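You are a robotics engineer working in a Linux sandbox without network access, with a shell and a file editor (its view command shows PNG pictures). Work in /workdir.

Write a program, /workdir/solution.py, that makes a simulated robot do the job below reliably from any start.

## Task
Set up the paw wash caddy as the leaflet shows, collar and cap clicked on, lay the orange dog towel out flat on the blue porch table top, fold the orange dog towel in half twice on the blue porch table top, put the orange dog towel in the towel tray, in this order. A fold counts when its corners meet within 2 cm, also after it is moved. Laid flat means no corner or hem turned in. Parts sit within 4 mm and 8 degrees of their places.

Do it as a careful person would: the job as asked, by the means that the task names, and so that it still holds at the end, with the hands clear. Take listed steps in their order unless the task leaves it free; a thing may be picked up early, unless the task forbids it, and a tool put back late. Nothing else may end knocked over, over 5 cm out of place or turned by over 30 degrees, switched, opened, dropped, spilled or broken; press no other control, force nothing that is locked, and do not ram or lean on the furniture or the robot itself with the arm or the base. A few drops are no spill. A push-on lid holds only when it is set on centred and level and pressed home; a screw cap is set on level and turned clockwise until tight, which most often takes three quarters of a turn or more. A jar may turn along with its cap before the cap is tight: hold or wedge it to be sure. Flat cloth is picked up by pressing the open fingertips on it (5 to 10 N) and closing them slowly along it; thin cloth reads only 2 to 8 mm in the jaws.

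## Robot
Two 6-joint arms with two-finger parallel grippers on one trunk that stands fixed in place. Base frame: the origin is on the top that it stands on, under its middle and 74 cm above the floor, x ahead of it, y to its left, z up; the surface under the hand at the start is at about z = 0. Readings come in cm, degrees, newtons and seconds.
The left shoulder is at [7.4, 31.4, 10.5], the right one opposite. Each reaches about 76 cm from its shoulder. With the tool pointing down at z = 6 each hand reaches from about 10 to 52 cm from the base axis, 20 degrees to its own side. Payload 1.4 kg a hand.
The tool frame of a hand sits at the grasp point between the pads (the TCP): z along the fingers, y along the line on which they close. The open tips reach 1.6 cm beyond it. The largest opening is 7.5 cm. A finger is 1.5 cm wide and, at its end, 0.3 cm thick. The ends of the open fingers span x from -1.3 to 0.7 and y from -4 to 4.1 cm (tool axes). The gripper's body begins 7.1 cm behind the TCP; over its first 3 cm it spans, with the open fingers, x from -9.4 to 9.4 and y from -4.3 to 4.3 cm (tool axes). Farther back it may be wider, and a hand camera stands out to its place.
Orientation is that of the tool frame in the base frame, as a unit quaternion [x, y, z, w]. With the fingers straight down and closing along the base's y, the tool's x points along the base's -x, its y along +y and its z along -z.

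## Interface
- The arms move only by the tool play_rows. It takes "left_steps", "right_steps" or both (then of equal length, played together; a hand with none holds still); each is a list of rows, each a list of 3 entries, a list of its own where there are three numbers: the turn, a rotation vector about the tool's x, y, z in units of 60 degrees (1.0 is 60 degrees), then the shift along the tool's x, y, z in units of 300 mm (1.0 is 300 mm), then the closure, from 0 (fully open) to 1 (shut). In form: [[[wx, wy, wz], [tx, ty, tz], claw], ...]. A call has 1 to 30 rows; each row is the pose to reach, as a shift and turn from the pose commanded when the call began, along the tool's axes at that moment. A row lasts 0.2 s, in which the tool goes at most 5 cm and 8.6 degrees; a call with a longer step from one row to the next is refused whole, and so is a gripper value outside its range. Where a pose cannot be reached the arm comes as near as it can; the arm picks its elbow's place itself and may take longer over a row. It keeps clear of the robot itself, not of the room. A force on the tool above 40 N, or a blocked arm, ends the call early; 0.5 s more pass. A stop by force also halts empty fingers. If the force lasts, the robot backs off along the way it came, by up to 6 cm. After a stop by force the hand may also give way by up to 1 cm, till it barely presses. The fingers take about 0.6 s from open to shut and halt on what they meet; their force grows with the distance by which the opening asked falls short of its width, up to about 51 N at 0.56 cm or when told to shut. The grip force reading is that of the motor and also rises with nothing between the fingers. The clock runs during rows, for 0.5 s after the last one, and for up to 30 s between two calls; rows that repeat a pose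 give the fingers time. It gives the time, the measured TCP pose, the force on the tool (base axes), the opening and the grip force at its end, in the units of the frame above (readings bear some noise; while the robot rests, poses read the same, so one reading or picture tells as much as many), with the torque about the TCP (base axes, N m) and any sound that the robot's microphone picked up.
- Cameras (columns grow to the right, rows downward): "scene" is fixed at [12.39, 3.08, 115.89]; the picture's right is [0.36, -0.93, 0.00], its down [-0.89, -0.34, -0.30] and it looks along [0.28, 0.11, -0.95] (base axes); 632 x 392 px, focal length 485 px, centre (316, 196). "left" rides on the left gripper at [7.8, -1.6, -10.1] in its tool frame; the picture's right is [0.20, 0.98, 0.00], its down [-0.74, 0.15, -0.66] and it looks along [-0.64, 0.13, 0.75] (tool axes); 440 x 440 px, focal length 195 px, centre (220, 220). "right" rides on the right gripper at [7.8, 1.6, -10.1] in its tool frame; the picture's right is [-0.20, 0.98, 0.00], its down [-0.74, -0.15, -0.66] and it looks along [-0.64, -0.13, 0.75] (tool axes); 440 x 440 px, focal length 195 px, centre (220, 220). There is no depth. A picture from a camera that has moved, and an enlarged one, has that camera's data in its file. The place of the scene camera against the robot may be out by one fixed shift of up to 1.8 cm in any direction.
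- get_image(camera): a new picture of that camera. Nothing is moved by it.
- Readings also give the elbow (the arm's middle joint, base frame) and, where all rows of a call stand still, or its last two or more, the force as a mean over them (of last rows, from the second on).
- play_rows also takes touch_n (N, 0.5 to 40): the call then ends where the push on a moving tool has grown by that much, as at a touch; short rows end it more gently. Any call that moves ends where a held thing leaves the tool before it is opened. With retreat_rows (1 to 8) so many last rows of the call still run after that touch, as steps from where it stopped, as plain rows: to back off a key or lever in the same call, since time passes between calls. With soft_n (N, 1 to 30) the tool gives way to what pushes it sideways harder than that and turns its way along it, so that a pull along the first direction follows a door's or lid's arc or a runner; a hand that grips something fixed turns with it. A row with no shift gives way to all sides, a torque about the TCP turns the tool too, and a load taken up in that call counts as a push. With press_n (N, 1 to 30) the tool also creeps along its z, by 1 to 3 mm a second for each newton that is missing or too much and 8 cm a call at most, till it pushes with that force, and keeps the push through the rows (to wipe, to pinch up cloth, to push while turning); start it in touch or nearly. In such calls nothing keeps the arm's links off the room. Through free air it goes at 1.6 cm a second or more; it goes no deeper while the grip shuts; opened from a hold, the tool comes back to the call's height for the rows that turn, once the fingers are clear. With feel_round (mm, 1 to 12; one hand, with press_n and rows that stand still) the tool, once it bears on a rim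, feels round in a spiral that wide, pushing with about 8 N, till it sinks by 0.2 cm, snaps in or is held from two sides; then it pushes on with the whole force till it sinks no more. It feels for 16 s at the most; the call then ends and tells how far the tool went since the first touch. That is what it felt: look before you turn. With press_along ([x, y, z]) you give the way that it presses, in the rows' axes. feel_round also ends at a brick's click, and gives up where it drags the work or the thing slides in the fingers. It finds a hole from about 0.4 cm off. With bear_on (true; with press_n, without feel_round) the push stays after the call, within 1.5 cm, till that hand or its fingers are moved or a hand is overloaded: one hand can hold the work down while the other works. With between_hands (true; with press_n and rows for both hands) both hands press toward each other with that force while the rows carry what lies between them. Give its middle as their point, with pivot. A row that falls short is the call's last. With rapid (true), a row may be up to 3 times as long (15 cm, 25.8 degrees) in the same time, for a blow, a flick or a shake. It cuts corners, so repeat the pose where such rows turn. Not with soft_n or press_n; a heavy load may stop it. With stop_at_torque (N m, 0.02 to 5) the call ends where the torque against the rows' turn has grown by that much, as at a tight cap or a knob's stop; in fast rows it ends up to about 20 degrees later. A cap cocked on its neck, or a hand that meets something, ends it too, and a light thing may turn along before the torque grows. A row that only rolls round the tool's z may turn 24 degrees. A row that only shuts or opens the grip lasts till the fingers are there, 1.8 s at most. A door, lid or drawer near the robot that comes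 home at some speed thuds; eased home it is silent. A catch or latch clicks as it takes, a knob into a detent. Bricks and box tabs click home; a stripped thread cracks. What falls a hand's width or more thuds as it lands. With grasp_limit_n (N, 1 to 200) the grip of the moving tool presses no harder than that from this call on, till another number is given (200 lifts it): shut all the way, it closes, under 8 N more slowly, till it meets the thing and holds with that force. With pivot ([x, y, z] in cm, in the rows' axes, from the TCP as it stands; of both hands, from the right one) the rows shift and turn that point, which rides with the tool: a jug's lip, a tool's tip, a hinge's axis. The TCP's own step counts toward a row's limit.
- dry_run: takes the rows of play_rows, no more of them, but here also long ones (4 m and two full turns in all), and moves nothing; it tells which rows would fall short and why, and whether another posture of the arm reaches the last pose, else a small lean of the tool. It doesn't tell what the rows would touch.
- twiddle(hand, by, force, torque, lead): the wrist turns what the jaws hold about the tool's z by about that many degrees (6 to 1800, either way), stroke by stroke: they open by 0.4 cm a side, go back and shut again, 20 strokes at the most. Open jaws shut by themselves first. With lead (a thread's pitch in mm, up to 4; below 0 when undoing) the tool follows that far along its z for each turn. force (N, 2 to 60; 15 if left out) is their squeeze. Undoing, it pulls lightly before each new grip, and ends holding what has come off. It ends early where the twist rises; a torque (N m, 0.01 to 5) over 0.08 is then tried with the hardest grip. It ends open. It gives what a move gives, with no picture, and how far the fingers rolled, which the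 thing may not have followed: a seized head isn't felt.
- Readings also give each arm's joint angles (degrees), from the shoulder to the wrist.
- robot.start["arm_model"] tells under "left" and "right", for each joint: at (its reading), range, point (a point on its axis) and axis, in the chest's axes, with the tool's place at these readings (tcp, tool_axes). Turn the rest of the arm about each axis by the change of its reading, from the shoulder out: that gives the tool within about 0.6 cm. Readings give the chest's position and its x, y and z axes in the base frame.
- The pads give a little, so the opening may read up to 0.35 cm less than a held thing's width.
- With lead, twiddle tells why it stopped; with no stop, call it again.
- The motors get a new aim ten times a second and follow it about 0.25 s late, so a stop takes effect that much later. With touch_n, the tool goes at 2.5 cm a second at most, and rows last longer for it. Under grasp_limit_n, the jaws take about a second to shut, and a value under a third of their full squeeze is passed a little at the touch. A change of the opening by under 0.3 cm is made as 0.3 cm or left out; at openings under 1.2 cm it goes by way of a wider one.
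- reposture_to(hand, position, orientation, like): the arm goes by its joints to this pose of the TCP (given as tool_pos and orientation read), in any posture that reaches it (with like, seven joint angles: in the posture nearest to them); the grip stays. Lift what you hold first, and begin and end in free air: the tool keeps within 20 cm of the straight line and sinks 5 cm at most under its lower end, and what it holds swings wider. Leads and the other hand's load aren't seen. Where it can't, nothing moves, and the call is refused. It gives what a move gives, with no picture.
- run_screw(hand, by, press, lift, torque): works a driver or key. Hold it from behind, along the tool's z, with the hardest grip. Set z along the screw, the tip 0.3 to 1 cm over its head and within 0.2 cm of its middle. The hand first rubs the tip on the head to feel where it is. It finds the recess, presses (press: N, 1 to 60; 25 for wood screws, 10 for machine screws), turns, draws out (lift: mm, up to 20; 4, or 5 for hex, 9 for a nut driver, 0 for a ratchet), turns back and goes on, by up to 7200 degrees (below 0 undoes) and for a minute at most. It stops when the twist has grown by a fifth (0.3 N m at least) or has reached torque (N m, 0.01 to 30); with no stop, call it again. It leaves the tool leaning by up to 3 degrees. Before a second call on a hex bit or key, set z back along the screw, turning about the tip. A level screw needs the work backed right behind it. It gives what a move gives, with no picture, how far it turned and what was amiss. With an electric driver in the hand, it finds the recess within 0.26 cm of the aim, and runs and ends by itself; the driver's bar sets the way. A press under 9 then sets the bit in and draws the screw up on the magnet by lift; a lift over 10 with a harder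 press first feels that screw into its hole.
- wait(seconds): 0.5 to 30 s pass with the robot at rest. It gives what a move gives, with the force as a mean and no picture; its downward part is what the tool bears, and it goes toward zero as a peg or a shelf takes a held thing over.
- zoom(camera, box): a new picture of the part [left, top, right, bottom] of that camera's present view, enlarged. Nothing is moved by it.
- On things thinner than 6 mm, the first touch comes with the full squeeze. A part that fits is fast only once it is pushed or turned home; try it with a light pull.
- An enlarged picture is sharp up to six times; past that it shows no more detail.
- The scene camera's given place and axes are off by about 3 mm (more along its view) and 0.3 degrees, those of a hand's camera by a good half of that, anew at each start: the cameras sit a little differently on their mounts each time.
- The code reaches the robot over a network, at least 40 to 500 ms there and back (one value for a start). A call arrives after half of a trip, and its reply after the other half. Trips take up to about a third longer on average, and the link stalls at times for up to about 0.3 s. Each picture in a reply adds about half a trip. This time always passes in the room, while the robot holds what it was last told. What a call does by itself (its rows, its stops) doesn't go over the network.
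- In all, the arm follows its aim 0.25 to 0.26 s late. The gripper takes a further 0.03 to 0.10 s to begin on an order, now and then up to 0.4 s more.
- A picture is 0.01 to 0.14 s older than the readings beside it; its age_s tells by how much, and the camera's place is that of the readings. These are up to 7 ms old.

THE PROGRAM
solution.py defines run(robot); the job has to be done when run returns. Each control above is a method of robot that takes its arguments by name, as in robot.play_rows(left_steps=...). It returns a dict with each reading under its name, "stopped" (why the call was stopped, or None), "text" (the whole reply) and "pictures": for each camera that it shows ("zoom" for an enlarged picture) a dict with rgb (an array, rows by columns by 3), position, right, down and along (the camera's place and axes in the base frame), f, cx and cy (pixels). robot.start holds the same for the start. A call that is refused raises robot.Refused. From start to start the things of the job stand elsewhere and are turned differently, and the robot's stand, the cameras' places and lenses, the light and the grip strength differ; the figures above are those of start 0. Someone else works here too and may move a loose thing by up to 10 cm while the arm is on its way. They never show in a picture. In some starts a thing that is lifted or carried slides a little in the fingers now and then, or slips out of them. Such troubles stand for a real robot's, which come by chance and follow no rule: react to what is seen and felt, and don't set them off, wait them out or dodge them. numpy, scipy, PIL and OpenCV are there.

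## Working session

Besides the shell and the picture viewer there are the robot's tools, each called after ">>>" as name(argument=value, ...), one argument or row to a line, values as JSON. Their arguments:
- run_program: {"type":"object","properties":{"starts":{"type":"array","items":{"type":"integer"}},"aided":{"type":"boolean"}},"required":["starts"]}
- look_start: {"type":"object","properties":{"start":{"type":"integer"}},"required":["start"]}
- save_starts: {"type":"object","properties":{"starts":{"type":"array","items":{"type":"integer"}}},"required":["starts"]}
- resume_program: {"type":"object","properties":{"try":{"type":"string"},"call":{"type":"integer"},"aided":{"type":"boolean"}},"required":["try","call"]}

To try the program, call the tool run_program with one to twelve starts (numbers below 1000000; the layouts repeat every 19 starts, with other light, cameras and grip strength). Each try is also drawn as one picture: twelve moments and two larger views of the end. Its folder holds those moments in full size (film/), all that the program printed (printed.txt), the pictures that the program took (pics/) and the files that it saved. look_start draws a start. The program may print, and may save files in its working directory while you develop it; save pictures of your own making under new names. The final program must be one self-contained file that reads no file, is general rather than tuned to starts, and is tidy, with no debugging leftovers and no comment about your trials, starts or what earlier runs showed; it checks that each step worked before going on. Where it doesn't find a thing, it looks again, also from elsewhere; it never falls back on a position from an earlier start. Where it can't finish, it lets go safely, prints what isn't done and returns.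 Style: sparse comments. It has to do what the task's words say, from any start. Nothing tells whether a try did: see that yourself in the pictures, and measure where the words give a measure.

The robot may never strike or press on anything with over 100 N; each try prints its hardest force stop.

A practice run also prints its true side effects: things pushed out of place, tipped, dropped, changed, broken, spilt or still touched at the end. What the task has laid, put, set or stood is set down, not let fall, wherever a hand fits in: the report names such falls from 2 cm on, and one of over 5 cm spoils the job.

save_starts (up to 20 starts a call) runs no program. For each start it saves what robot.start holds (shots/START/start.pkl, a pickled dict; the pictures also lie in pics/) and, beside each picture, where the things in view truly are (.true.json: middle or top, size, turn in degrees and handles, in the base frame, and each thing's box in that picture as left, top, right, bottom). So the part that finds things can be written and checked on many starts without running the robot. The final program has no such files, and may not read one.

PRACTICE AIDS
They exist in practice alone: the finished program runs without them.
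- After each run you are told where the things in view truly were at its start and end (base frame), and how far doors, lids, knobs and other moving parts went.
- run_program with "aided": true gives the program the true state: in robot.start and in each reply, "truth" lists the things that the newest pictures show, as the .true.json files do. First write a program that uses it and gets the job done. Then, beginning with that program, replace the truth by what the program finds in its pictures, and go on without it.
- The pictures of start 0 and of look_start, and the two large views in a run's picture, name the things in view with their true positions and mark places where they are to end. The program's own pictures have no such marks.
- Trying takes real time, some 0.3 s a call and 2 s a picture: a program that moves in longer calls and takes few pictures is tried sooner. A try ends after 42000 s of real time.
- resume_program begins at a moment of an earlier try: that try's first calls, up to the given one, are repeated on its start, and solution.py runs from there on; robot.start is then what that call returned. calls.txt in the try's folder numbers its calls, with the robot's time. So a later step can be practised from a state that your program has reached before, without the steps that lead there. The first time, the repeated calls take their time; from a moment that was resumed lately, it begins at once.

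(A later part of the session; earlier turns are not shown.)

```bash
cd /workdir && cat src/n_fit.py
```

```text
# For each part: what it goes on, the height of its foot there, and the height at which it enters.
SEATS = {'washer': (None, CADDY_FLOOR, CADDY_TOP), 'liner': ('washer', 0.3, 8.2), 'collar': ('washer', 6.85, 8.2),
         'soap': (None, CADDY_FLOOR, CADDY_TOP), 'brush': (None, CADDY_FLOOR, CADDY_TOP),
         'balm': (None, CADDY_FLOOR, CADDY_TOP), 'cap': ('balm', 5.8, 7.5)}
LIDS = ('collar', 'cap')
SQUEEZE = {'liner': 11, 'cap': 30}
# Parts go in aslant, from a little behind their seats, so that their lowest edge finds the way.
LEAN = {'collar': 8.0, 'cap': 16.0}
BEHIND = {'collar': 0.3, 'cap': 0.35}
SCAN_SPOTS = [(-35, 23, 19, 14), (0, 21, 19, 14), (40, 23, 19, 14), (25, 34, 19, 20), (-20, 34, 19, 20)]


class Fitter(Worker):
    """Puts the caddy's parts together with the left hand."""

    def __init__(self, robot):
        super().__init__(robot)
        self.places = {}
        self.held = None
        self.squash = 0.0
        self.done = []

    def note(self, name, T):
        part = PARTS[name]
        self.places[name] = T
        self.posts[name] = (T[0, 3], T[1, 3], part.radius, T[2, 3] + part.height)
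        if self.lies(name):
            self.posts[name] = [(*c[:2], part.radius, 2 * part.radius) for c in part.balls(T)[0]]

    def lies(self, name):
        return self.places[name][2, 2] < 0.5

    def forget(self, name):
        self.places.pop(name, None)
        self.posts.pop(name, None)

    def blockers(self):
        return join(self.robot_balls(), *[PARTS[name].balls(T) for name, T in self.places.items()])

    def loose(self):
        return [name for name in PARTS if name not in self.filled and not (self.held and self.held[0] == name)]

    def hold(self, name, grip):
        self.held = name and (name, grip)
        self.load[self.left] = PARTS[name].balls(grip) if name else NOTHING

    def mask(self, *but):
        """A test for points hidden by the robot, the caddy or parts other than these."""
        balls = join(*[b for arm in self.arms for b in (self.hand(arm, loaded=False), arm.links())])
        others = {name: T for name, T in self.places.items() if name not in but}
        if self.held and self.held[0] not in but:
            others[self.held[0]] = self.left.pose() @ self.held[1]

        def test(view, X):
            out = hidden(view, X, balls)
            for name, T in others.items():
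                if np.linalg.norm(T[:2, 3] - X[:, :2].mean(0)) < 25:
                    out |= PARTS[name].covers(T, view.eye, X, 0.15)
            way = view.eye - X
            at = apply(inv(self.caddy), X + way * ((CADDY_TOP - X[:, 2]) / way[:, 2])[:, None])
            return out | (X[:, 2] < CADDY_TOP + 0.1) & (np.abs(at[:, :2]).max(1) < CADDY_SIDE / 2 + 0.3)
        return test

    @staticmethod
    def ends(name, T):
        return apply(T, [(0, 0, 0), (0, 0, PARTS[name].height)])

    def overview(self):
        return [self.evidence(None, grid((20, 58), (y - 19, y + 19), 19, 5.0), 2) for y in (14, 48)]

    def scan(self, upset=False):
        """Finds every loose part, with the scene camera and the left hand's camera. After an upset some may lie."""
        arm = self.left
        for attempt in range(3):
            self.posts['unknown'] = PARTS_BLANKET
            views = []
            for bearing, radius, height, pitch in SCAN_SPOTS:
                bearing += (0, 14, -14)[attempt]
                self.travel(arm, arm.ik(hand_pose(arm.base + radius * toward(bearing) + height * UP, bearing, pitch)))
                views.append(self.evidence(arm))
            self.park([arm], PARTS_AREA)
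            views += self.overview()
            for name in self.filled:
                for e in views:
                    e.explain(PARTS[name], self.places[name])
            spots = grid((14, 62), (-12, 72), 0.6)
            spots = spots[np.abs(apply(inv(self.caddy), spots)[:, :2]).max(1) > CADDY_SIDE / 2 + 0.5]
            missing = []
            for name in self.loose():
                self.forget(name)
                spot, score = search_standing(views, PARTS[name], spots)
                T = upright(spot)
                dbg('scan', name, spot, round(score, 2))  #DBG
                if upset or attempt:
                    fallen, rival = search_lying(views, PARTS[name], spots)
                    dbg('scan lying', name, fallen[:3, 3], heading(fallen[:3, 2]), round(rival, 2))  #DBG
                    if rival > score + 0.05 and name not in LIDS:
                        T, score = fallen, rival
                if score < 0.55 - 0.08 * attempt:
                    missing.append(name)
                    continue
                self.note(name, T)
                for e in views:
                    e.explain(PARTS[name], self.places[name])
            self.posts['towel'] = carve(views, 'towel', (20, 64), (-26, 30), 8)
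            self.fence_caddy()
            if not missing:
                del self.posts['unknown']
                return
        raise Failed('not found: ' + ', '.join(missing))

    def fence_caddy(self):
        self.posts['caddy'] = np.c_[apply(self.caddy, grid((-6, 6), (-6, 6), 2))[:, :2], [(1.8, CADDY_TOP)] * 49]
        for name in self.filled:
            self.note(name, upright(self.seat(name)[0]))

    def undisturbed(self):
        """Tells if no loose part is seen to be missing from its place."""
        views = self.overview() + [self.evidence(self.left)]
        for name in self.loose():
            own = [copy.copy(e) for e in views]
            for e in own:
                e.free = e.free.copy()
                for other, T in self.places.items():
                    if other != name:
                        e.explain(PARTS[other], T)
            T = self.places[name]
            score, seen = rate_all(own, PARTS[name], T[:3, :3], T[:3, 3] + grid((-0.6, 0.6), (-0.6, 0.6), 0.6))
            if seen.min() > 0.5 and score.max() < 0.2:
                dbg('gone', name, score.max(), seen.min())  #DBG
                return False
        return True

    def seat(self, name):
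        """Where a part's foot is to end, and the height at which it enters."""
        base, depth, rim = SEATS[name]
        if base is None:
            return apply(self.caddy, HOLES[name][:2] + (depth,)), rim
        return apply(self.places[base], depth * UP), self.places[base][2, 3] + rim

    @staticmethod
    def span(name):
        return min(OPEN, 2 * PARTS[name].radius + 1.8)

    @staticmethod
    def stance(foot, yaw, lean=0.0):
        """The pose of a part that faces along yaw, with its foot swung ahead by lean."""
        return frame(foot, turn([0, 0, np.radians(yaw)]) @ turn([0, -np.radians(lean), 0]))

    @staticmethod
    def grip_pose(name, pitch):
        """The hand's pose in the axes of the part; the pads' lowest corners come to lie by its axis."""
        part, t = PARTS[name], np.radians(pitch)
        back = 0.8 * (1.6 * np.sin(t) - 0.5 * np.cos(t))
        return hand_pose(vec(-back, 0, part.grip), 0, pitch)

    def grasps(self, name, foot, grip, lift, ignore, lean=0, margin=6):
        """Ways for the hand to hold a part that stands at `foot`, best first: (rating, yaw)."""
        arm, out = self.left, []
        others = join(NOTHING, *[PARTS[other].balls(T) for other, T in self.places.items() if other not in ignore])
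        for swing in range(-100, 101, 10):
            yaw = arm.bearing(foot) + swing
            q = arm.ik(self.stance(foot, yaw) @ grip, margin=margin * (3 if lean > 0 else 1))
            high = None if q is None else arm.ik(self.stance(foot + lift * UP, yaw, lean) @ grip, q, margin=margin - 1)
            if high is not None:
                path = [q, (q + high) / 2, high]
                room = self.clear(arm, path, self.span(name), ignore + ['towel'])
                room = min(room, self.clear(arm, path, self.span(name), ignore) + 1.0)
                hides = hidden(self.cameras['left'].at(arm.camera(q)), foot + PARTS[name].skin[0], others).mean()
                out.append((min(room, 1.5) - 3 * max(0, 0.5 - room) - 0.006 * abs(swing) - 1.5 * hides, yaw))
        return sorted(out, reverse=True)

    def ways_in(self, name, grip, lean, margin=6):
        foot, rim = self.seat(name)
        base = [SEATS[name][0], 'liner'] if SEATS[name][0] else []
        return self.grasps(name, foot, grip, rim - foot[2] + 2.0, [name] + base, lean, margin)

    def plan(self, name):
        """The pitch and heading of the hand for taking a part, so that it can also set it in."""
        options = []
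        for pitch in range(20, 49, 4):
            take = self.grasps(name, self.places[name][:3, 3], self.grip_pose(name, pitch), 5, [name])
            put = take and self.ways_in(name, self.grip_pose(name, pitch - 2), LEAN.get(name, -11.0))
            if put:
                options.append((take[0][0] + put[0][0] - 0.02 * pitch, pitch, take[0][1]))
        if not options:
            raise Failed(f'the {name} is out of reach')
        dbg('plan', name, np.array(max(options)))  #DBG
        return max(options)[1:]

    def sight_part(self, name, reach=0.0):
        """Looks at a part on the table with the hand's camera. Notes its pose and tells if it is there."""
        part, T = PARTS[name], self.places[name]
        e = self.evidence(self.left, self.ends(name, T), part.radius + 1 + reach)
        for other, place in self.places.items():
            if other != name and np.linalg.norm(place[:2, 3] - e.view.eye[:2]) < np.linalg.norm(T[:2, 3] - e.view.eye[:2]):
                e.explain(PARTS[other], place)
        near = self.ends(name, T).mean(0) * [1, 1, 0] + grid((-reach, reach), (-reach, reach), 0.3)
        if reach and self.lies(name):
            T = search_lying([e], part, near, heading(T[:3, 2]) + vec(-15, 0, 15))[0]
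        elif reach:
            T = upright(search_standing([e], part, near)[0])
        spread = (0.05, 1, 1, 8, 0, 0) if self.lies(name) else (1, 1, 0.05, 0, 0, 0)
        T, matched, _ = fit_part(e.view, part, T, spread, self.mask(name))
        score = rate_all([e], part, T[:3, :3], T[None, :3, 3])[0][0]
        dbg('see', name, T[:3, 3] - self.places[name][:3, 3], round(matched, 2), round(score, 2))  #DBG
        dbg_part('see_' + name, e.view, [(part, T)])  #DBG
        if matched < (0.3 if score > 0.55 else 0.45) or score < (0.25 if reach else 0.05):
            return False
        self.note(name, T)
        return True

    def holds(self):
        return bool(self.held) and self.left.claw > 0.9 and self.left.opening > PARTS[self.held[0]].width - 1.0

    def sight_held(self):
        """Fits the held part anew, as it may have slid or swung in the fingers."""
        arm, (name, grip) = self.left, self.held
        part, T = PARTS[name], arm.pose() @ grip
        if not self.holds():
            raise Failed(f'the {name} slipped out of the fingers')
        e = self.evidence(arm, self.ends(name, T), part.radius + 2)
        centre, guesses = apply(T, part.grip * UP), []
        slides = grid((-1.5, 1.5), (-2.4, 2.4), 0.3)[:, [0, 2, 1]]
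        for swing in range(-42, 43, 3):
            R = T[:3, :3] @ turn([0, np.radians(swing), 0])
            spots = centre + (slides - part.grip * UP) @ R.T
            score = rate_all([e], part, R, spots)[0] - 0.01 * np.linalg.norm(slides, axis=1) - 0.001 * abs(swing)
            guesses.append((score.max(), frame(spots[score.argmax()], R)))
        mask, slid = self.mask(name), max(guesses, key=lambda g: g[0])[1]
        fits = [fit_part(e.view, part, G, (play, 0.03, play, 0.3, 3, 0), mask, 0.5, self.squash)
                for G, play in ((T, 0.03), (T, 0.4), (slid, 0.4))]
        now = fits[np.argmax([f[1] for f in fits] - vec(0, 0.06, 0.08))][0]
        D = inv(T) @ now  #DBG
        dbg('held', name, D[:3, 3], tilt(D), np.array([f[1] for f in fits]), 'true', dbg_off(self, name, now))  #DBG
        dbg_part('held_' + name, e.view, [(part, now)])  #DBG
        self.hold(name, inv(arm.pose()) @ now)

    def sight_end(self, name):
        """Looks at one end of a lying part; of the cups, only that tells which end is the open one."""
        arm, part, T = self.left, PARTS[name], self.places[name]
        options = []
        for end, swing, height in itertools.product((0, 1), (0, 30, -30, 55, -55), (10, 15, 20)):
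            centre, out = self.ends(name, T)[end], (2 * end - 1) * T[:3, 2]
            q = arm.ik(hand_pose(centre + height * UP + 0.6 * (height - 13) * out, heading(-out) + swing, 25), margin=5)
            if q is not None and self.clear(arm, [q], OPEN) > 1.5:
                options.append((unit(arm.camera(q)[:3, 3] - centre) @ out - 0.01 * height, end, q))
        if not options:
            raise Failed(f'the {name} lies out of sight')
        _, end, q = max(options, key=lambda o: o[0])
        self.travel(arm, q, 0)
        if not self.sight_part(name, 1.5):
            raise Failed(f'the {name} was moved')
        T = self.places[name]
        view = self.look(arm, self.ends(name, T)[end], part.radius + 1)
        rim, within = (sample(tones(view.rgb)[..., 2], view.project(apply(T, ring(k * part.radius, end * part.height)[0])))
                       for k in (0.89, 0.5))
        dbg('end', end, np.median(rim - within), np.std(within), np.std(rim)); dbg_part('end', view, [(part, T)])  #DBG
        if name in ('washer', 'liner') and (np.median(rim - within) > 0.15) != end:
            self.note(name, lying(self.ends(name, T).mean(0), heading(-T[:3, 2]), part))

    def pick_up(self, name):
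        """Takes a lying part, if possible with the hand leaning so that it can stand the part up."""
        arm, part = self.left, PARTS[name]
        levels = min(part.grip, part.height - 1.6), part.height / 2, 1.8

        def grasp(level, back, pitch, above):
            T = self.places[name]
            tip = apply(T, level * UP) * [1, 1, 0] + (max(0.4, part.radius - 1.3) + above) * UP
            return tip_pose(tip, hand_pose(tip, heading(T[:3, 2]) + back, pitch)[:3, :3])

        self.sight_end(name)
        options = []
        for way in itertools.product(levels, (0, 180), (0, 10, -10, 20, -30, -34, -26)):
            path = [arm.ik(grasp(*way, above), margin=5) for above in (0, 3)]
            if all(q is not None for q in path):
                room = self.clear(arm, path, self.span(name), [name])
                options.append((min(room, 0.8) + (way[:2] == (levels[0], 0) and way[2] < -20) - 0.005 * len(options), way))
        if not options or max(options)[0] < -0.5:
            raise Failed(f'the {name} lies out of reach')
        way = max(options)[1]
        dbg('lying plan', name, max(options))  #DBG
        self.travel(arm, self.upward(arm, arm.ik(grasp(*way, 3), margin=2), 2 * part.radius + 4.5), 1 - self.span(name) / OPEN)
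        if not self.sight_part(name, 1.0):
            raise Failed(f'the {name} was moved')
        self.move(arm, grasp(*way, 3), grasp(*way, 1), speed=1.5)
        self.arrive(arm, grasp(*way, 0), UP)
        self.close_on(name, self.places[name], (0.06, 0.5, 0.5, 4, 0.7))

    def close_on(self, name, T, spread):
        """Grips a part whose pose is about T, and lifts it."""
        arm, part = self.left, PARTS[name]
        self.grip(arm, 0, 1, grasp_limit_n=SQUEEZE.get(name, 40))
        dbg('grip', arm.opening, part.width, _STATE['reply']['left_gripper_force'])  #DBG
        if abs(arm.opening - part.width) > 0.9:
            raise Failed(f'the fingers missed the {name}')
        view = self.look(arm, self.ends(name, T), part.radius + 1)
        T, matched, self.squash = fit_part(view, part, T, spread + (4 if name in SQUEEZE else 1,), self.mask(name))
        dbg('gripped', T[:3, 3] - self.places[name][:3, 3], tilt(T), round(matched, 2), round(self.squash, 1), dbg_off(self, name, T))  #DBG
        dbg_part('gripped_' + name, view, [(part, T)])  #DBG
        self.hold(name, inv(arm.pose()) @ T)
        self.forget(name)
        self.move(arm, shifted(arm.pose(), 3 * UP), speed=1.5)
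        self.sight_held()

    def take(self, name, wary):
        """Takes a part; one that lies is stood up first."""
        arm, part = self.left, PARTS[name]
        for attempt in range(3):
            if self.lies(name):
                self.pick_up(name)
                self.set_down()
        if self.lies(name):
            raise Failed(f'the {name} could not be stood up')
        pitch, yaw = self.plan(name)

        def grasp(above=0.0):
            return self.stance(self.places[name][:3, 3] * [1, 1, 0] + above * UP, yaw) @ self.grip_pose(name, pitch)

        above = min(5.0, part.height - part.grip + 3.2)
        self.travel(arm, arm.ik(grasp(above), margin=2), 1 - self.span(name) / OPEN)
        if not self.sight_part(name, 1.5) or wary and not self.undisturbed():
            raise Failed('a part was moved')
        self.move(arm, grasp(above), grasp(1.0), speed=1.5)
        for attempt in range(3):
            self.arrive(arm, grasp(), UP)
            if not self.sight_part(name) and wary:
                raise Failed(f'the {name} was moved')
            off = apply(inv(grasp()), arm.pose()[:3, 3])
            dbg('at grasp', off, gap(arm.pose(), grasp())[1])  #DBG
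            if abs(off[1]) < 0.2 and np.linalg.norm(off) < 0.35:
                break
        self.close_on(name, self.stance(self.places[name][:3, 3], yaw), (0.5, 0.5, 0.06, 0.7, 0.7))

    def aim_at(self, name):
        """One look at the held part and its seat. Gives the seat as the hand's camera has it."""
        arm, base = self.left, SEATS[name][0]
        foot, rim = self.seat(name)
        self.sight_held()
        if base is None:
            view = self.look(arm, self.outline('caddy'), 1)
            fits = [fit_mark(view, self.marks['caddy'], shifted(self.caddy, d), self.blockers(), (0.6, 0.6, 0.3, 0.5, 0.5, 1))
                    for d in [0] + [0.6 * toward(a) for a in (0, 90, 180, 270)]]
            C, _, matched = fits[np.argmax([f[2] for f in fits] + vec(0.08, 0, 0, 0, 0))]
            seen = apply(C, HOLES[name][:2] + (CADDY_TOP,))
            dbg_part('caddy', view, [(self.marks['caddy'], C)])  #DBG
        else:
            view = self.look(arm, self.ends(base, self.places[base]), PARTS[base].radius + 1)
            B, matched, _ = fit_part(view, PARTS[base], self.places[base], (0.5, 0.5, 0.1, 0.3, 0.3, 0), self.mask(base))
            seen = apply(B, SEATS[name][2] * UP)
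            dbg_part('base', view, [(PARTS[base], B)])  #DBG
        dbg('seat', seen - [foot[0], foot[1], rim], round(matched, 2))  #DBG
        if matched < 0.3:
            raise Failed(f'the place for the {name} is not where it was')
        return seen

    def put(self, name):
        arm, part = self.left, PARTS[name]
        foot, rim = self.seat(name)
        mouth, depth = vec(foot[0], foot[1], rim), rim - foot[2]
        for less, margin in ((0, 8), (2, 8), (4, 8), (6, 5), (8, 3)):
            lean = LEAN.get(name, less - 11.0)
            ways = self.ways_in(name, inv(self.held[1]), lean, min(margin, 5) if name in LIDS else margin)
            if ways:
                break
        else:
            self.set_down()
            raise Failed(f'the place for the {name} is out of reach')
        yaw = ways[0][1]
        ahead = toward(yaw)

        def tool(height, forward=0.0, lean=0.0):
            """The hand's pose for the part's foot at this height over the mouth, its foot swung ahead by lean."""
            return self.stance(mouth + height * UP + forward * ahead, yaw, lean) @ inv(self.held[1])

        def offset():
            off = (arm.pose() @ self.held[1])[:3, 3] - mouth
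            return vec(off @ ahead, off @ np.cross(UP, ahead), off[2])

        dip = part.radius * np.sin(np.radians(abs(lean)))
        start = 1.2 * (name == 'collar') + 0.7 + dip
        self.travel(arm, arm.ik(tool(start + 1.2, -0.15, lean), margin=2))
        mouth = self.aim_at(name)
        self.heard = ''
        for attempt, aside in enumerate((0, 0, 0.12, -0.12)):
            behind, beyond = -BEHIND.get(name, 0.15) - 0.12 * attempt, 0.15 * (attempt + 1)
            for _ in range(4):
                self.arrive(arm, tool(start, behind, lean), UP)
                mouth = self.aim_at(name) + aside * np.cross(UP, ahead)
                dbg('hover', offset(), tilt(arm.pose() @ self.held[1]))  #DBG
                if abs(offset()[0] - behind) < 0.15 and abs(offset()[1]) < 0.1:
                    break
            inside = min(1.5, depth - 0.2)
            for T in (tool(-0.1 if name == 'cap' else dip, behind, lean), tool(-dip - 0.2, beyond, lean),
                      tool(-inside, 0.7 * beyond, 0.3 * lean * (name not in LIDS))):
                self.move(arm, T, speed=0.6)
                dbg('in', offset(), tilt(arm.pose() @ self.held[1]), arm.aim - arm.q)  #DBG
            self.sight_held()
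            dbg('entered?', offset(), tilt(arm.pose() @ self.held[1]))  #DBG
            if offset()[2] < -0.55 * inside:
                break
            self.move(arm, shifted(arm.pose(), (start + 0.5 - offset()[2]) * UP), speed=1.0)
        else:
            raise Failed(f'the {name} does not go in')
        low = -depth - 0.2 + 1.3 * (name == 'liner')
        self.move(arm, tool(max(low, -inside - 1)), tool(low), speed=0.8)
        self.sight_held()
        dbg('in', offset(), tilt(arm.pose() @ self.held[1]), 'want', low)  #DBG
        if offset()[2] > low + 1.3:
            raise Failed(f'the {name} does not go all the way in')
        if name in LIDS:
            self.press(mouth)
            dbg('in', offset(), tilt(arm.pose() @ self.held[1]), 'want', -depth)  #DBG
        self.filled.append(name)
        self.release(upright(foot))
        for attempt in range(3):
            view = self.look(arm, self.ends(name, self.places[name]), part.radius + 1)
            S, matched, _ = fit_part(view, part, self.places[name], (0.4, 0.4, 0.4, 2, 2, 0), self.mask(name))
            dbg('SEATED', name, S[:3, 3] - foot, tilt(S), round(matched, 2), self.heard, dbg_off(self, name, upright(foot)))  #DBG
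            dbg_part('seated_' + name, view, [(part, S)])  #DBG
            if matched > 0.25:
                return
            self.follow(arm, [self.upward(arm, arm.q, arm.pose()[2, 3] + 2)])
        self.filled.remove(name)
        raise Failed(f'the {name} is not seen in its place')

    def press(self, point):
        """Presses straight down at a point, ever harder, till something clicks."""
        arm = self.left
        T, rest, trim = arm.pose(), arm.aim.copy(), 0
        for force in range(4, 41, 4):
            now = arm.pose()
            off = np.r_[(T[:3, 3] - now[:3, 3]) * [1, 1, 0], np.degrees(turn_of(T[:3, :3] @ now[:3, :3].T))]
            trim = trim + 0.5 * np.linalg.solve(arm.jacobian(arm.q, now[:3, 3]), off)
            aim = rest + trim + arm.strain(arm.q, point, -force * UP)
            reply = self.play({arm: self.split(arm, [aim], 1.0)})
            dbg('press', force, arm.pose()[:3, 3] - T[:3, 3], gap(T, arm.pose())[1], arm.force, arm.aim - arm.q, self.heard)  #DBG
            if 'snap' in self.heard or 'click' in self.heard or reply['stopped']:
                break
        self.play({arm: self.split(arm, [arm.q.copy()], 1.5)})
        if 'snap' not in self.heard and 'click' not in self.heard:
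            raise Failed(f'the {self.held[0]} did not click on')

    def set_down(self):
        """Stands the held part on a free spot of the table; if the hand can't, it lays it across its reach."""
        arm, (name, grip) = self.left, self.held
        part, spots = PARTS[name], grid((26, 41), (14, 56), 3)
        posts = np.vstack([post for key, post in self.posts.items() if key != 'unknown'])
        room = (np.hypot(*(spots[:, None, :2] - posts[:, :2]).T).T - posts[:, 2]).min(1)
        options = []
        for k, swing in itertools.product(np.argsort(-room)[:12], range(-105, 106, 15)):
            yaw = arm.bearing(spots[k]) + swing
            for bonus, T in ((5, self.stance(spots[k], yaw)), (-0.1 * abs(abs(swing) - 95), lying(spots[k], yaw, part))):
                path = [arm.ik(shifted(T, z * UP) @ inv(grip), margin=5) for z in (0, 6)]
                if all(q is not None for q in path) and self.ground_room(arm, path[0]) > 0:
                    options.append((bonus + min(3, self.clear(arm, path, self.span(name), ['unknown'])) * 3 + 0.2 * min(room[k], 9)
                                    - 0.005 * abs(swing), T))
        if not options:
            raise Failed(f'there is no room to set the {name} down')
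        T = max(options, key=lambda o: o[0])[1]
        dbg('set down', T[:3, 3], T[:3, 2], max(o[0] for o in options))  #DBG
        self.travel(arm, arm.ik(shifted(T, 4 * UP) @ inv(grip)))
        for z in (1.5, -0.1):
            self.sight_held()
            self.move(arm, shifted(T, z * UP) @ inv(self.held[1]), speed=0.8)
        self.sight_held(); dbg('down', (arm.pose() @ self.held[1])[:3, 2:].T)  #DBG
        self.release(T)

    def release(self, T):
        """Lets go of the held part, whose pose is about T, and lifts the hand off it."""
        arm, (name, grip) = self.left, self.held
        part = PARTS[name]
        self.note(name, frame(np.r_[(arm.pose() @ grip)[:2, 3], T[2, 3]], T[:3, :3]))
        self.grip(arm, self.span(name), 3)
        self.hold(None, None)
        self.move(arm, shifted(arm.pose(), (3 + (part.radius if self.lies(name) else part.height - part.grip)) * UP), speed=1.5)

    def recover(self):
        """Lifts the hand clear and finds out anew where things are."""
        arm = self.left
        if not arm.synced:
            self.sync(arm)
        if not self.holds():
            self.hold(None, None)
            self.grip(arm, min(OPEN, max(arm.opening + 1.5, 4)))
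        self.follow(arm, [self.upward(arm, arm.q, h) for h in np.linspace(arm.pose()[2, 3], 19, 8)], 2.0)
        self.posts['unknown'] = PARTS_BLANKET
        self.park([arm], PARTS_AREA)
        if self.moved('caddy'):
            self.fence_caddy()
        if self.held:
            del self.posts['unknown']
        else:
            self.scan(True)

    def assemble(self):
        self.scan()
        for name in PARTS:
            for attempt in range(7):
                try:
                    if self.held and attempt % 3 == 2:
                        self.set_down()
                    if not self.held:
                        self.take(name, attempt == 0)
                    self.put(name)
                    break
                except Failed as why:
                    dbg('FAILED', name, why)  #DBG
                    dbg_img('failed', self.look(self.left).rgb)  #DBG
                    dbg_keep(self, 'failed')  #DBG
                    print(f'Fitting the {name} goes on after this:', why)
                    if name in self.filled:
                        break
                    if attempt == 6:
                        raise
                    self.recover()
```

```bash
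cd /workdir && cat src/e_parts.py src/f_find.py src/c_edges.py
```

```text
class Part:
    """A turned part. profile: (radius, height, colour up to the next point), from the foot's rim to the axis."""

    def __init__(self, name, profile, grip, rims=()):
        self.name, self.grip, self.rims = name, grip, rims
        self.r, self.z = (np.array([p[k] for p in profile], float) for k in (0, 1))
        self.colours = [p[2] for p in profile[:-1]]
        self.radius, self.height = self.r.max(), self.z.max()
        self.normal = unit(np.stack([np.diff(self.z), -np.diff(self.r)], 1))
        self.width = 2 * self.radius_at(grip)
        self.skin = self.spread()

    def radius_at(self, z):
        return np.interp(z, self.z + 1e-4 * np.arange(len(self.z)), self.r, left=0, right=0)

    def balls(self, T):
        """Balls that roughly fill the part at pose T."""
        size = min(self.radius, self.height / 2)
        levels = np.linspace(0.6 * size, self.height - 0.6 * size, int(self.height / size) + 1)
        c, r = [(0, 0, z) for z in levels], [min(size, self.radius_at(z)) for z in levels]
        if self.radius > size:
            c, r = c + list(ring(self.radius - size + 0.2, size, 10)[0]), r + [size] * 10
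        return apply(T, c), np.array(r) + 0.15

    def covers(self, T, eye, X, slack=0.0):
        """Which of the points X the part hides from the eye."""
        back = inv(T)
        X, eye = apply(back, X), apply(back, eye)
        way = unit(eye - X)
        nearest = ((self.height / 2 * UP - X) * way).sum(1)
        t = nearest[:, None] + np.linspace(-1, 1, 50) * (self.height / 2 + self.radius)
        Y = X[:, None] + way[:, None] * t[..., None]
        solid = (Y[..., 2] > -slack) & (Y[..., 2] < self.height + slack)
        reach = self.radius_at(np.clip(Y[..., 2], 0.01, self.height - 0.05)) + slack
        return (solid & (np.hypot(Y[..., 0], Y[..., 1]) < reach) & (t > 0.05)).any(1)

    def outline(self, eye):
        """Points of its edges as seen from `eye` (own axes), with their tangents and outward ways."""
        far, side = np.hypot(eye[0], eye[1]) + 1e-6, np.arctan2(eye[1], eye[0])
        P, tangent, outward = [], [], []
        normals = np.vstack([[0, -1], self.normal])
        for k, (r, z) in enumerate(zip(self.r[:-1], self.z[:-1])):
            a, b = normals[k], normals[k + 1]
            p, n = ring(r, z, int(20 + 16 * r))
            face = [((n * m[0] + m[1] * UP) * (eye - p)).sum(1) > 0 for m in (a, b)]
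            if a[0] * b[1] - a[1] * b[0] > 1e-3:
                on = face[0] != face[1]
                mid = unit(a + b)
                P, tangent, outward = P + [p[on]], tangent + [np.cross(UP, n[on])], outward + [n[on] * mid[0] + mid[1] * UP]
            length = np.hypot(self.r[k + 1] - r, self.z[k + 1] - z)
            cos = (r - b[1] * (eye[2] - z) / b[0]) / far if b[0] > 0.05 else 2
            if abs(cos) < 1 and length > 0.4:
                t = (np.arange(int(length / 0.25)) + 0.5)[:, None] / int(length / 0.25)
                for angle in side + np.arccos(cos) * vec(1, -1):
                    n = toward(np.degrees(angle))
                    lo, hi = n * r + z * UP, n * self.r[k + 1] + self.z[k + 1] * UP
                    P, tangent = P + [lo + t * (hi - lo)], tangent + [np.tile(unit(hi - lo), (len(t), 1))]
                    outward = outward + [np.tile(n * b[0] + b[1] * UP, (len(t), 1))]
        P, tangent, outward = np.vstack(P), np.vstack(tangent), np.vstack(outward)
        seen = ~self.covers(np.eye(4), eye, P + 0.06 * outward)
        P, tangent, outward = P[seen], tangent[seen], outward[seen]
        for r, z in self.rims:
            p, n = ring(r, z, int(20 + 16 * r))
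            on = ((eye - p) * n).sum(1) > (0 if r < self.radius_at(z - 0.02) - 0.05 else 0.3 * far)
            on &= eye[2] > z + 1 or r > self.radius_at(z - 0.02) - 0.05
            P, tangent, outward = np.vstack([P, p[on]]), np.vstack([tangent, np.cross(UP, n[on])]), np.vstack([outward, n[on]])
        return P, tangent, outward

    def spread(self):
        """Points spread over its surface, with normals, areas and colours."""
        out = []
        for k, colour in enumerate(self.colours):
            length = np.hypot(self.r[k + 1] - self.r[k], self.z[k + 1] - self.z[k])
            rows = int(length / 1.3) + 1
            for t in (np.arange(rows) + 0.5) / rows if colour else ():
                r, z = (v[k] + t * (v[k + 1] - v[k]) for v in (self.r, self.z))
                for p, n in zip(*ring(r, z, 10)):
                    out.append((p, n * self.normal[k, 0] + self.normal[k, 1] * UP, r * length / rows, colour))
        return [np.array(column) for column in zip(*out)]


PARTS = {part.name: part for part in (
    Part('washer', [(2.8, 0, 'teal'), (2.8, 6.8, None), (2.63, 6.85, 'teal'), (2.63, 8.2, 'teal'),
                    (2.33, 8.2, None), (0, 8.2, None)], 5.6, [(2.33, 8.2)]),
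    Part('liner', [(2.2, 0, 'lime'), (2.2, 8.9, 'lime'), (1.8, 8.9, None), (0, 8.9, None)], 8.3),
    Part('collar', [(3.0, 0, 'white'), (3.0, 2.5, 'white'), (2.8, 2.7, 'white'), (1.7, 2.7, None),
                    (0, 2.7, None)], 2.05, [(1.7, 2.7)]),
    Part('soap', [(1.9, 0, 'amber'), (1.9, 2.7, 'label'), (1.9, 6.7, 'amber'), (1.9, 8.05, 'amber'),
                  (1.75, 8.2, 'amber'), (1.4, 8.2, 'white'), (1.4, 9.85, 'white'), (1.27, 10, 'white'),
                  (0, 10, None)], 6.6),
    Part('brush', [(1.6, 0, 'bristle'), (1.6, 1.8, 'wood'), (1.6, 3.1, 'wood'), (0.85, 4.0, 'wood'),
                   (1.2, 5.2, 'wood'), (1.2, 6.6, 'wood'), (0.9, 7, 'wood'), (0, 7, None)], 5.8),
    Part('balm', [(1.3, 0, 'pink'), (1.3, 2.5, 'label'), (1.3, 4.8, 'pink'), (1.3, 5.7, 'pink'), (1.18, 5.8, None),
                  (0.97, 5.8, 'wax'), (0.97, 7.3, 'wax'), (0.8, 7.5, 'wax'), (0, 7.5, None)], 4.9),
    Part('cap', [(1.3, 0, 'pink'), (1.3, 1.95, 'pink'), (1.17, 2.1, 'pink'), (0, 2.1, None)], 2.0))}


def tones(rgb, blur=0.8):
    """Two logarithmic colour ratios and the brightness."""
    L = np.log(blurred(rgb, blur) + 12)
    return np.dstack([L[..., 0] - L[..., 1], L[..., 2] - L[..., 1], L.mean(2)])


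def fit_part(view, part, T, spread, mask, slack=0.6, squash=0.0):
    """Fits a part's edges from its rough pose T. spread: how far it may shift along its own axes (cm), tilt
    about its grip point (degrees) and be squashed along its y (percent). mask tests for hidden points.
    Gives the pose, the share of edge that matched and the squash."""
    x, prior = np.zeros(6), np.diag(1 / np.maximum(spread, 1e-3) ** 2)
    img, centre = tones(view.rgb, 1.0) * np.float32([1, 1, 0.3]), upright(part.grip * UP)

    def moved(x):
        return T @ centre @ twist(x * DEG6 * [1, 1, 1, 1, 1, 0]) @ inv(centre)

    def shaped(x):
        return moved(x) @ np.diag([1, 1 - (squash + x[5]) / 100, 1, 1])

    def residual(x):
        return ((view.project(apply(shaped(x), P)) - found) * n).sum(1) / max(0.5, 0.2 * pixels)

    for reach in (slack, 0.5 * slack, 0.2, 0.12):
        now = shaped(x)
        P, tangent, outward = part.outline(apply(np.linalg.inv(now), view.eye))
        W = apply(now, P)
        keep = view.inside(view.project(W), 4) & ~mask(view, W)
        if keep.sum() < 12:
            return T, 0.0, squash
        P, W, R = P[keep], W[keep], now[:3, :3]
        u, n = edge_normals(view, W, tangent[keep] @ R.T, outward[keep] @ R.T)
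        pixels = reach * view.f / np.linalg.norm(W.mean(0) - view.eye)
        found, power = search_edges(img, u, n, max(2.0, pixels), lambda a, b: np.linalg.norm(a - b, axis=2))
        x, _ = fit_steps(residual, x, np.clip(power / 0.1, 0, 1) / 6, prior)
    return moved(x), ((np.abs(residual(x)) < 2.5) & (power > 0.04)).mean(), squash + x[5]
# Hue (degrees), its spread, least saturation and the range of brightness, all against the table top.
COLOURS = {'teal': (176, 16, 0.42, -2.4, 0.2), 'lime': (253, 14, 0.5, -2.0, 0.5), 'pink': (18, 14, 0.42, -1.9, 0.3),
           'amber': (300, 13, 0.42, -1.4, 0.4), 'wood': (312, 12, 0.38, -2.4, -0.3), 'wax': (293, 18, 0.18, -0.7, 0.7),
           'towel': (331, 10, 0.6, -2.8, 0.2)}
TABLE_TINT = vec(-0.17, 0.14)


def tints(rgb, blur=0.7):
    L = np.log(blurred(rgb, blur) + 4)
    return np.dstack([L[..., 0] - L[..., 1], L[..., 2] - L[..., 1], L.mean(2)])


def table_tone(view, blockers):
    """The tints of the bare table top in this view."""
    X = np.array([(x, y, 0) for x in range(24, 58) for y in range(-22, 68)], float)
    uv = view.project(X)
    t = sample(tints(view.rgb), uv[view.inside(uv) & ~hidden(view, X, blockers)])
    t = t[(np.abs(t[:, :2] - TABLE_TINT).max(1) < 0.3) & (t[:, 2] > np.median(t[:, 2]) - 0.15)]
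    if len(t) < 20:
        raise Failed('the table top is not in view')
    return np.median(t[t[:, 1] - t[:, 0] >= np.percentile(t[:, 1] - t[:, 0], 30)], 0)


def ramp(v, lo, hi):
    return np.clip((v - lo) / (hi - lo), 0, 1)


def colour_maps(rgb, table, names=None):
    """How well each pixel fits each colour, from 0 to 1."""
    t = tints(rgb) - np.float32(np.r_[table[:2] - TABLE_TINT, table[2]])
    a, b, light = t[..., 0], t[..., 1], t[..., 2]
    hue, strength = np.degrees(np.arctan2(b, a)), np.hypot(a, b)
    maps = {name: np.exp(-(wrap(hue - h) / (1.3 * spread)) ** 4) * ramp(strength, 0.6 * least, least)
            * ramp(light, lo - 0.3, lo) * ramp(light, hi + 0.3, hi)
            for name, (h, spread, least, lo, hi) in COLOURS.items() if names is None or name in names}
    if 'wood' in maps:
        maps['wood'] *= 1 - 0.8 * cv2.dilate(cv2.erode(maps['towel'], np.ones((3, 3))), np.ones((5, 5)))
    pale = ramp(np.hypot(a - 0.03, b + 0.04), 0.24, 0.14) * ramp(b - a, 0.2, 0.08)
    maps['white'] = pale * ramp(light, -1.3, -0.9)
    maps['label'] = ramp(np.hypot(a - 0.1, b + 0.13), 0.35, 0.2) * ramp(light, -1.4, -1.0)
    if 'wax' in maps:
        maps['wax'] = np.maximum(maps['wax'], ramp(light, -0.1, 0.1) * ramp(b, 0.0, -0.05) * ramp(strength, 0.4, 0.3))
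    maps['red'] = ramp(a, 0.18, 0.46) * ramp(b, 0.15, 0.0)
    maps['lit'] = ramp(light, -2.0, -1.6)
    maps['bristle'] = ramp(np.hypot(a - 0.05, b + 0.15), 0.35, 0.2) * ramp(light, -0.1, -0.4) * ramp(light, -2.2, -1.8)
    return {name: m.astype(np.float32) for name, m in maps.items()}


def silhouette(view, part, T, grow=0.0):
    """Convex outline of a part in the picture."""
    P = np.vstack([ring(r + grow, z + grow * np.sign(z - 1), 14)[0] for r, z in zip(part.r[:-1], part.z[:-1])])
    return cv2.convexHull(np.clip(view.project(apply(T, P)), -3000, 3000).astype(np.int32))


class Evidence:
    """The colours of a view, and which of its pixels are free of the robot and of what is known."""

    def __init__(self, view, table, blockers):
        self.view, self.maps = view, colour_maps(view.rgb, table)
        self.free = np.ones(view.rgb.shape[:2], np.float32)
        depth = (blockers[0] - view.eye) @ view.T[:3, 2]
        for uv, far, r in zip(view.project(blockers[0]), depth, blockers[1]):
            if far > r + 0.5 and np.abs(uv).max() < 3000:
                cv2.circle(self.free, (int(uv[0]), int(uv[1])), int(view.f * r / far + 1), 0, -1)
        self.free[[0, -1]], self.free[:, [0, -1]] = 0, 0

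    def explain(self, part, T):
        if (T[:3, 3] - self.view.eye) @ self.view.T[:3, 2] > 4:
            cv2.fillConvexPoly(self.free, silhouette(self.view, part, T, 0.25), 0)

    def rate(self, part, R, spots):
        """For the part, turned by R, at each of these spots: how well it fits, and how much of it shows."""
        view = self.view
        P, N, area, colours = part.skin
        W = spots[:, None] + P @ R.T
        way = unit(view.eye - W)
        uv = view.project(W)
        shown = area * np.clip((way * (N @ R.T)).sum(2) - 0.15, 0, 1) * ((W - view.eye) @ view.T[:3, 2] > 3)
        weight = shown * sample(self.free, uv)
        fits, counts = 0, 0
        for colour in set(colours):
            on = colours == colour
            m = np.maximum(self.maps[colour], 0.8 * self.maps[colours[0]]) if colour == 'label' else self.maps[colour]
            total = weight[:, on].sum(1) + 1e-9
            fits, counts = fits + (sample(m, uv[:, on]) * weight[:, on]).sum(1) / total ** 0.5, counts + total ** 0.5
        # Just outside of it, its colours should end.
        axis, middle = R[:, 2], spots + R[:, 2] * part.height / 2
        sight = unit(view.eye - middle)
        across = unit(np.cross(sight, axis) + 1e-6)
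        ahead = np.cross(across, sight)
        flat = np.cross(across, axis)
        halo = [middle + t * part.height * axis + s * (part.radius + 0.7) * across for t in (-0.35, 0, 0.35) for s in (1, -1)]
        halo += [middle + s * (part.height / 2 * axis + 0.7 * ahead + k * flat * part.radius_at(part.height / 2 * (1 + 0.95 * s)))
                 + d * 0.6 * part.radius * across for s in (1, -1) for d in (-1, 0, 1)
                 for k in [np.sign((sight * axis).sum(1))[:, None] * (1 - 0.2 * abs(d))]]
        uv = view.project(np.stack(halo, 1))
        own = np.max([self.maps[c] for c in set(colours) - {'label', 'bristle'}], 0)
        spill = sample(own * self.free, uv).mean(1)
        return fits / counts - 0.9 * spill, weight.sum(1) / (shown.sum(1) + 1e-9)


def rate_all(evidence, part, R, spots):
    """Scores of the part at these spots over all the views, and how much was seen of it."""
    rated = np.array([e.rate(part, R, spots) for e in evidence])
    seen = rated[:, 1] ** 2
    return (rated[:, 0] * seen).sum(0) / (seen.sum(0) + 0.15), seen.sum(0)


def grid(xs, ys, step, z=0.0):
    X, Y = np.meshgrid(np.arange(xs[0], xs[1] + 1e-6, step), np.arange(ys[0], ys[1] + 1e-6, step))
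    return np.stack([X.ravel(), Y.ravel(), np.full(X.size, z)], 1)


def search_standing(evidence, part, spots):
    """Where among these spots the part stands, and the score of that."""
    likely = np.zeros(len(spots), bool)
    for e in evidence:
        own = np.max([e.maps[c] for c in set(part.skin[3]) - {'label', 'bristle'}], 0)
        likely |= sample(cv2.dilate(own * e.free, np.ones((5, 5))), e.view.project(spots + (part.height - 0.3) * UP + [0.8 * part.r[-2], 0, 0])) > 0.3
    if not likely.any():
        return spots[0], 0.0
    spot = spots[likely][rate_all(evidence, part, np.eye(3), spots[likely])[0].argmax()]
    near = spot + grid((-0.9, 0.9), (-0.9, 0.9), 0.15)
    score = rate_all(evidence, part, np.eye(3), near)[0]
    return near[score > score.max() - 0.04].mean(0), score.max()


def lying(middle, yaw, part):
    """The pose of a part on its side, its top toward the heading yaw."""
    R = turn([0, 0, np.radians(yaw)]) @ turn([0, np.pi / 2, 0])
    return frame(middle * [1, 1, 0] + part.radius * UP - part.height / 2 * R[:, 2], R)


def search_lying(evidence, part, spots, yaws=range(0, 360, 15)):
    """The pose in which the part lies with its middle near one of these spots, and the score of that."""
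    votes = 0
    for e in evidence:
        own = cv2.dilate(np.max([e.maps[c] for c in set(part.skin[3])], 0), np.ones((3, 3)))
        uv = e.view.project(spots + part.radius * UP)
        votes = votes + sample(e.free, uv) * (sample(own, uv) - 0.3)
    spots = spots[np.argsort(-votes)[:150]]
    for step in (0, 1):
        poses = [lying(np.zeros(3), yaw, part) for yaw in yaws]
        score = np.array([rate_all(evidence, part, T[:3, :3], spots + T[:3, 3])[0] for T in poses])
        k, n = np.unravel_index(score.argmax(), score.shape)
        spot, yaw = spots[n], yaws[k]
        spots, yaws = spot + grid((-0.8, 0.8), (-0.8, 0.8), 0.2), yaw + np.arange(-12, 13, 3)
    return lying(spot, yaw, part), score.max()


def carve(evidence, colour, xs, ys, top):
    """Posts (x, y, radius, height) wherever all views show this colour."""
    ground = grid(xs, ys, 1.5)
    height = np.zeros(len(ground))
    for z in np.arange(0.5, top, 1.0):
        seen = vetoes = 0
        for e in evidence:
            uv = e.view.project(ground + z * UP)
            free = (sample(e.free, uv) > 0.9) & ((ground + z * UP - e.view.eye) @ e.view.T[:3, 2] > 3)
            shows = sample(cv2.morphologyEx(e.maps[colour], cv2.MORPH_CLOSE, np.ones((9, 9))), uv) > 0.3
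            seen, vetoes = seen + (free & shows), vetoes + (free & ~shows)
        height[(seen > 0) & (vetoes == 0) & ((height > 0) | (z < 3))] = z + 0.5
    return np.c_[ground[:, :2], np.full(len(ground), 0.7), height][height > 0]
def ring(radius, z=0.0, n=48, centre=(0, 0)):
    """Points of a level circle, and their outward normals."""
    a = np.linspace(0, 2 * np.pi, n, endpoint=False)
    out = np.stack([np.cos(a), np.sin(a), 0 * a], 1)
    return out * radius + [centre[0], centre[1], z], out


def blurred(rgb, blur=0.8):
    return cv2.GaussianBlur(rgb.astype(np.float32), (0, 0), blur)


def hidden(view, X, balls):
    """Which of the points X lie behind one of the balls, as the camera sees them."""
    centres, radii = balls
    if not len(centres):
        return np.zeros(len(X), bool)
    d, c = X - view.eye, centres - view.eye
    far = np.linalg.norm(d, axis=1)
    along = (d / far[:, None]) @ c.T
    miss2 = (c ** 2).sum(1) - along ** 2
    return ((miss2 < radii ** 2) & (along > radii) & (along < far[:, None])).any(1)


def join(*groups):
    return np.vstack([g[0] for g in groups]), np.concatenate([g[1] for g in groups])


NOTHING = (np.zeros((0, 3)), np.zeros(0))


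def edge_normals(view, P, tangent, outward):
    u = view.project(P)
    t = view.project(P + 0.01 * tangent) - u
    n = unit(np.stack([-t[:, 1], t[:, 0]], 1))
    return u, n * np.where(((view.project(P + 0.01 * outward) - u) * n).sum(1) < 0, -1, 1)[:, None]


def search_edges(img, u, n, reach, strength):
    """The best step along each normal. strength(inner, outer) rates the colours on its two sides."""
    pace = max(0.5, reach / 16)
    s = np.arange(-reach - 1.5, reach + 1.51, pace)
    k = max(1, int(round(1.0 / pace)))
    v = sample(img, u[:, None] + n[:, None] * s[None, :, None])
    rate, s = strength(v[:, :-2 * k], v[:, 2 * k:]), s[k:-k]
    best = np.clip((rate * (1 - 0.3 * (s / s[-1]) ** 2)).argmax(1), 1, len(s) - 2)
    a, b, c = (rate[np.arange(len(u)), best + d] for d in (-1, 0, 1))
    fine = np.clip(0.5 * (a - c) / np.minimum(a - 2 * b + c, -1e-6), -1, 1)
    return u + n * (s[best] + pace * fine)[:, None], b


def fit_steps(residual, x, weight, prior, steps=3):
    """Robust Gauss-Newton; residual(x) is in units of its noise, prior is an information matrix about 0."""
    for _ in range(steps):
        r = residual(x)
        J = np.stack([(residual(x + 1e-3 * e) - r) / 1e-3 for e in np.eye(len(x))], 1)
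        w = weight / (1 + r ** 2 / 4) ** 2
        H = J.T @ (J * w[:, None])
        x = x - np.linalg.solve(H + prior, J.T @ (w * r) + prior @ x)
    return x, H
```

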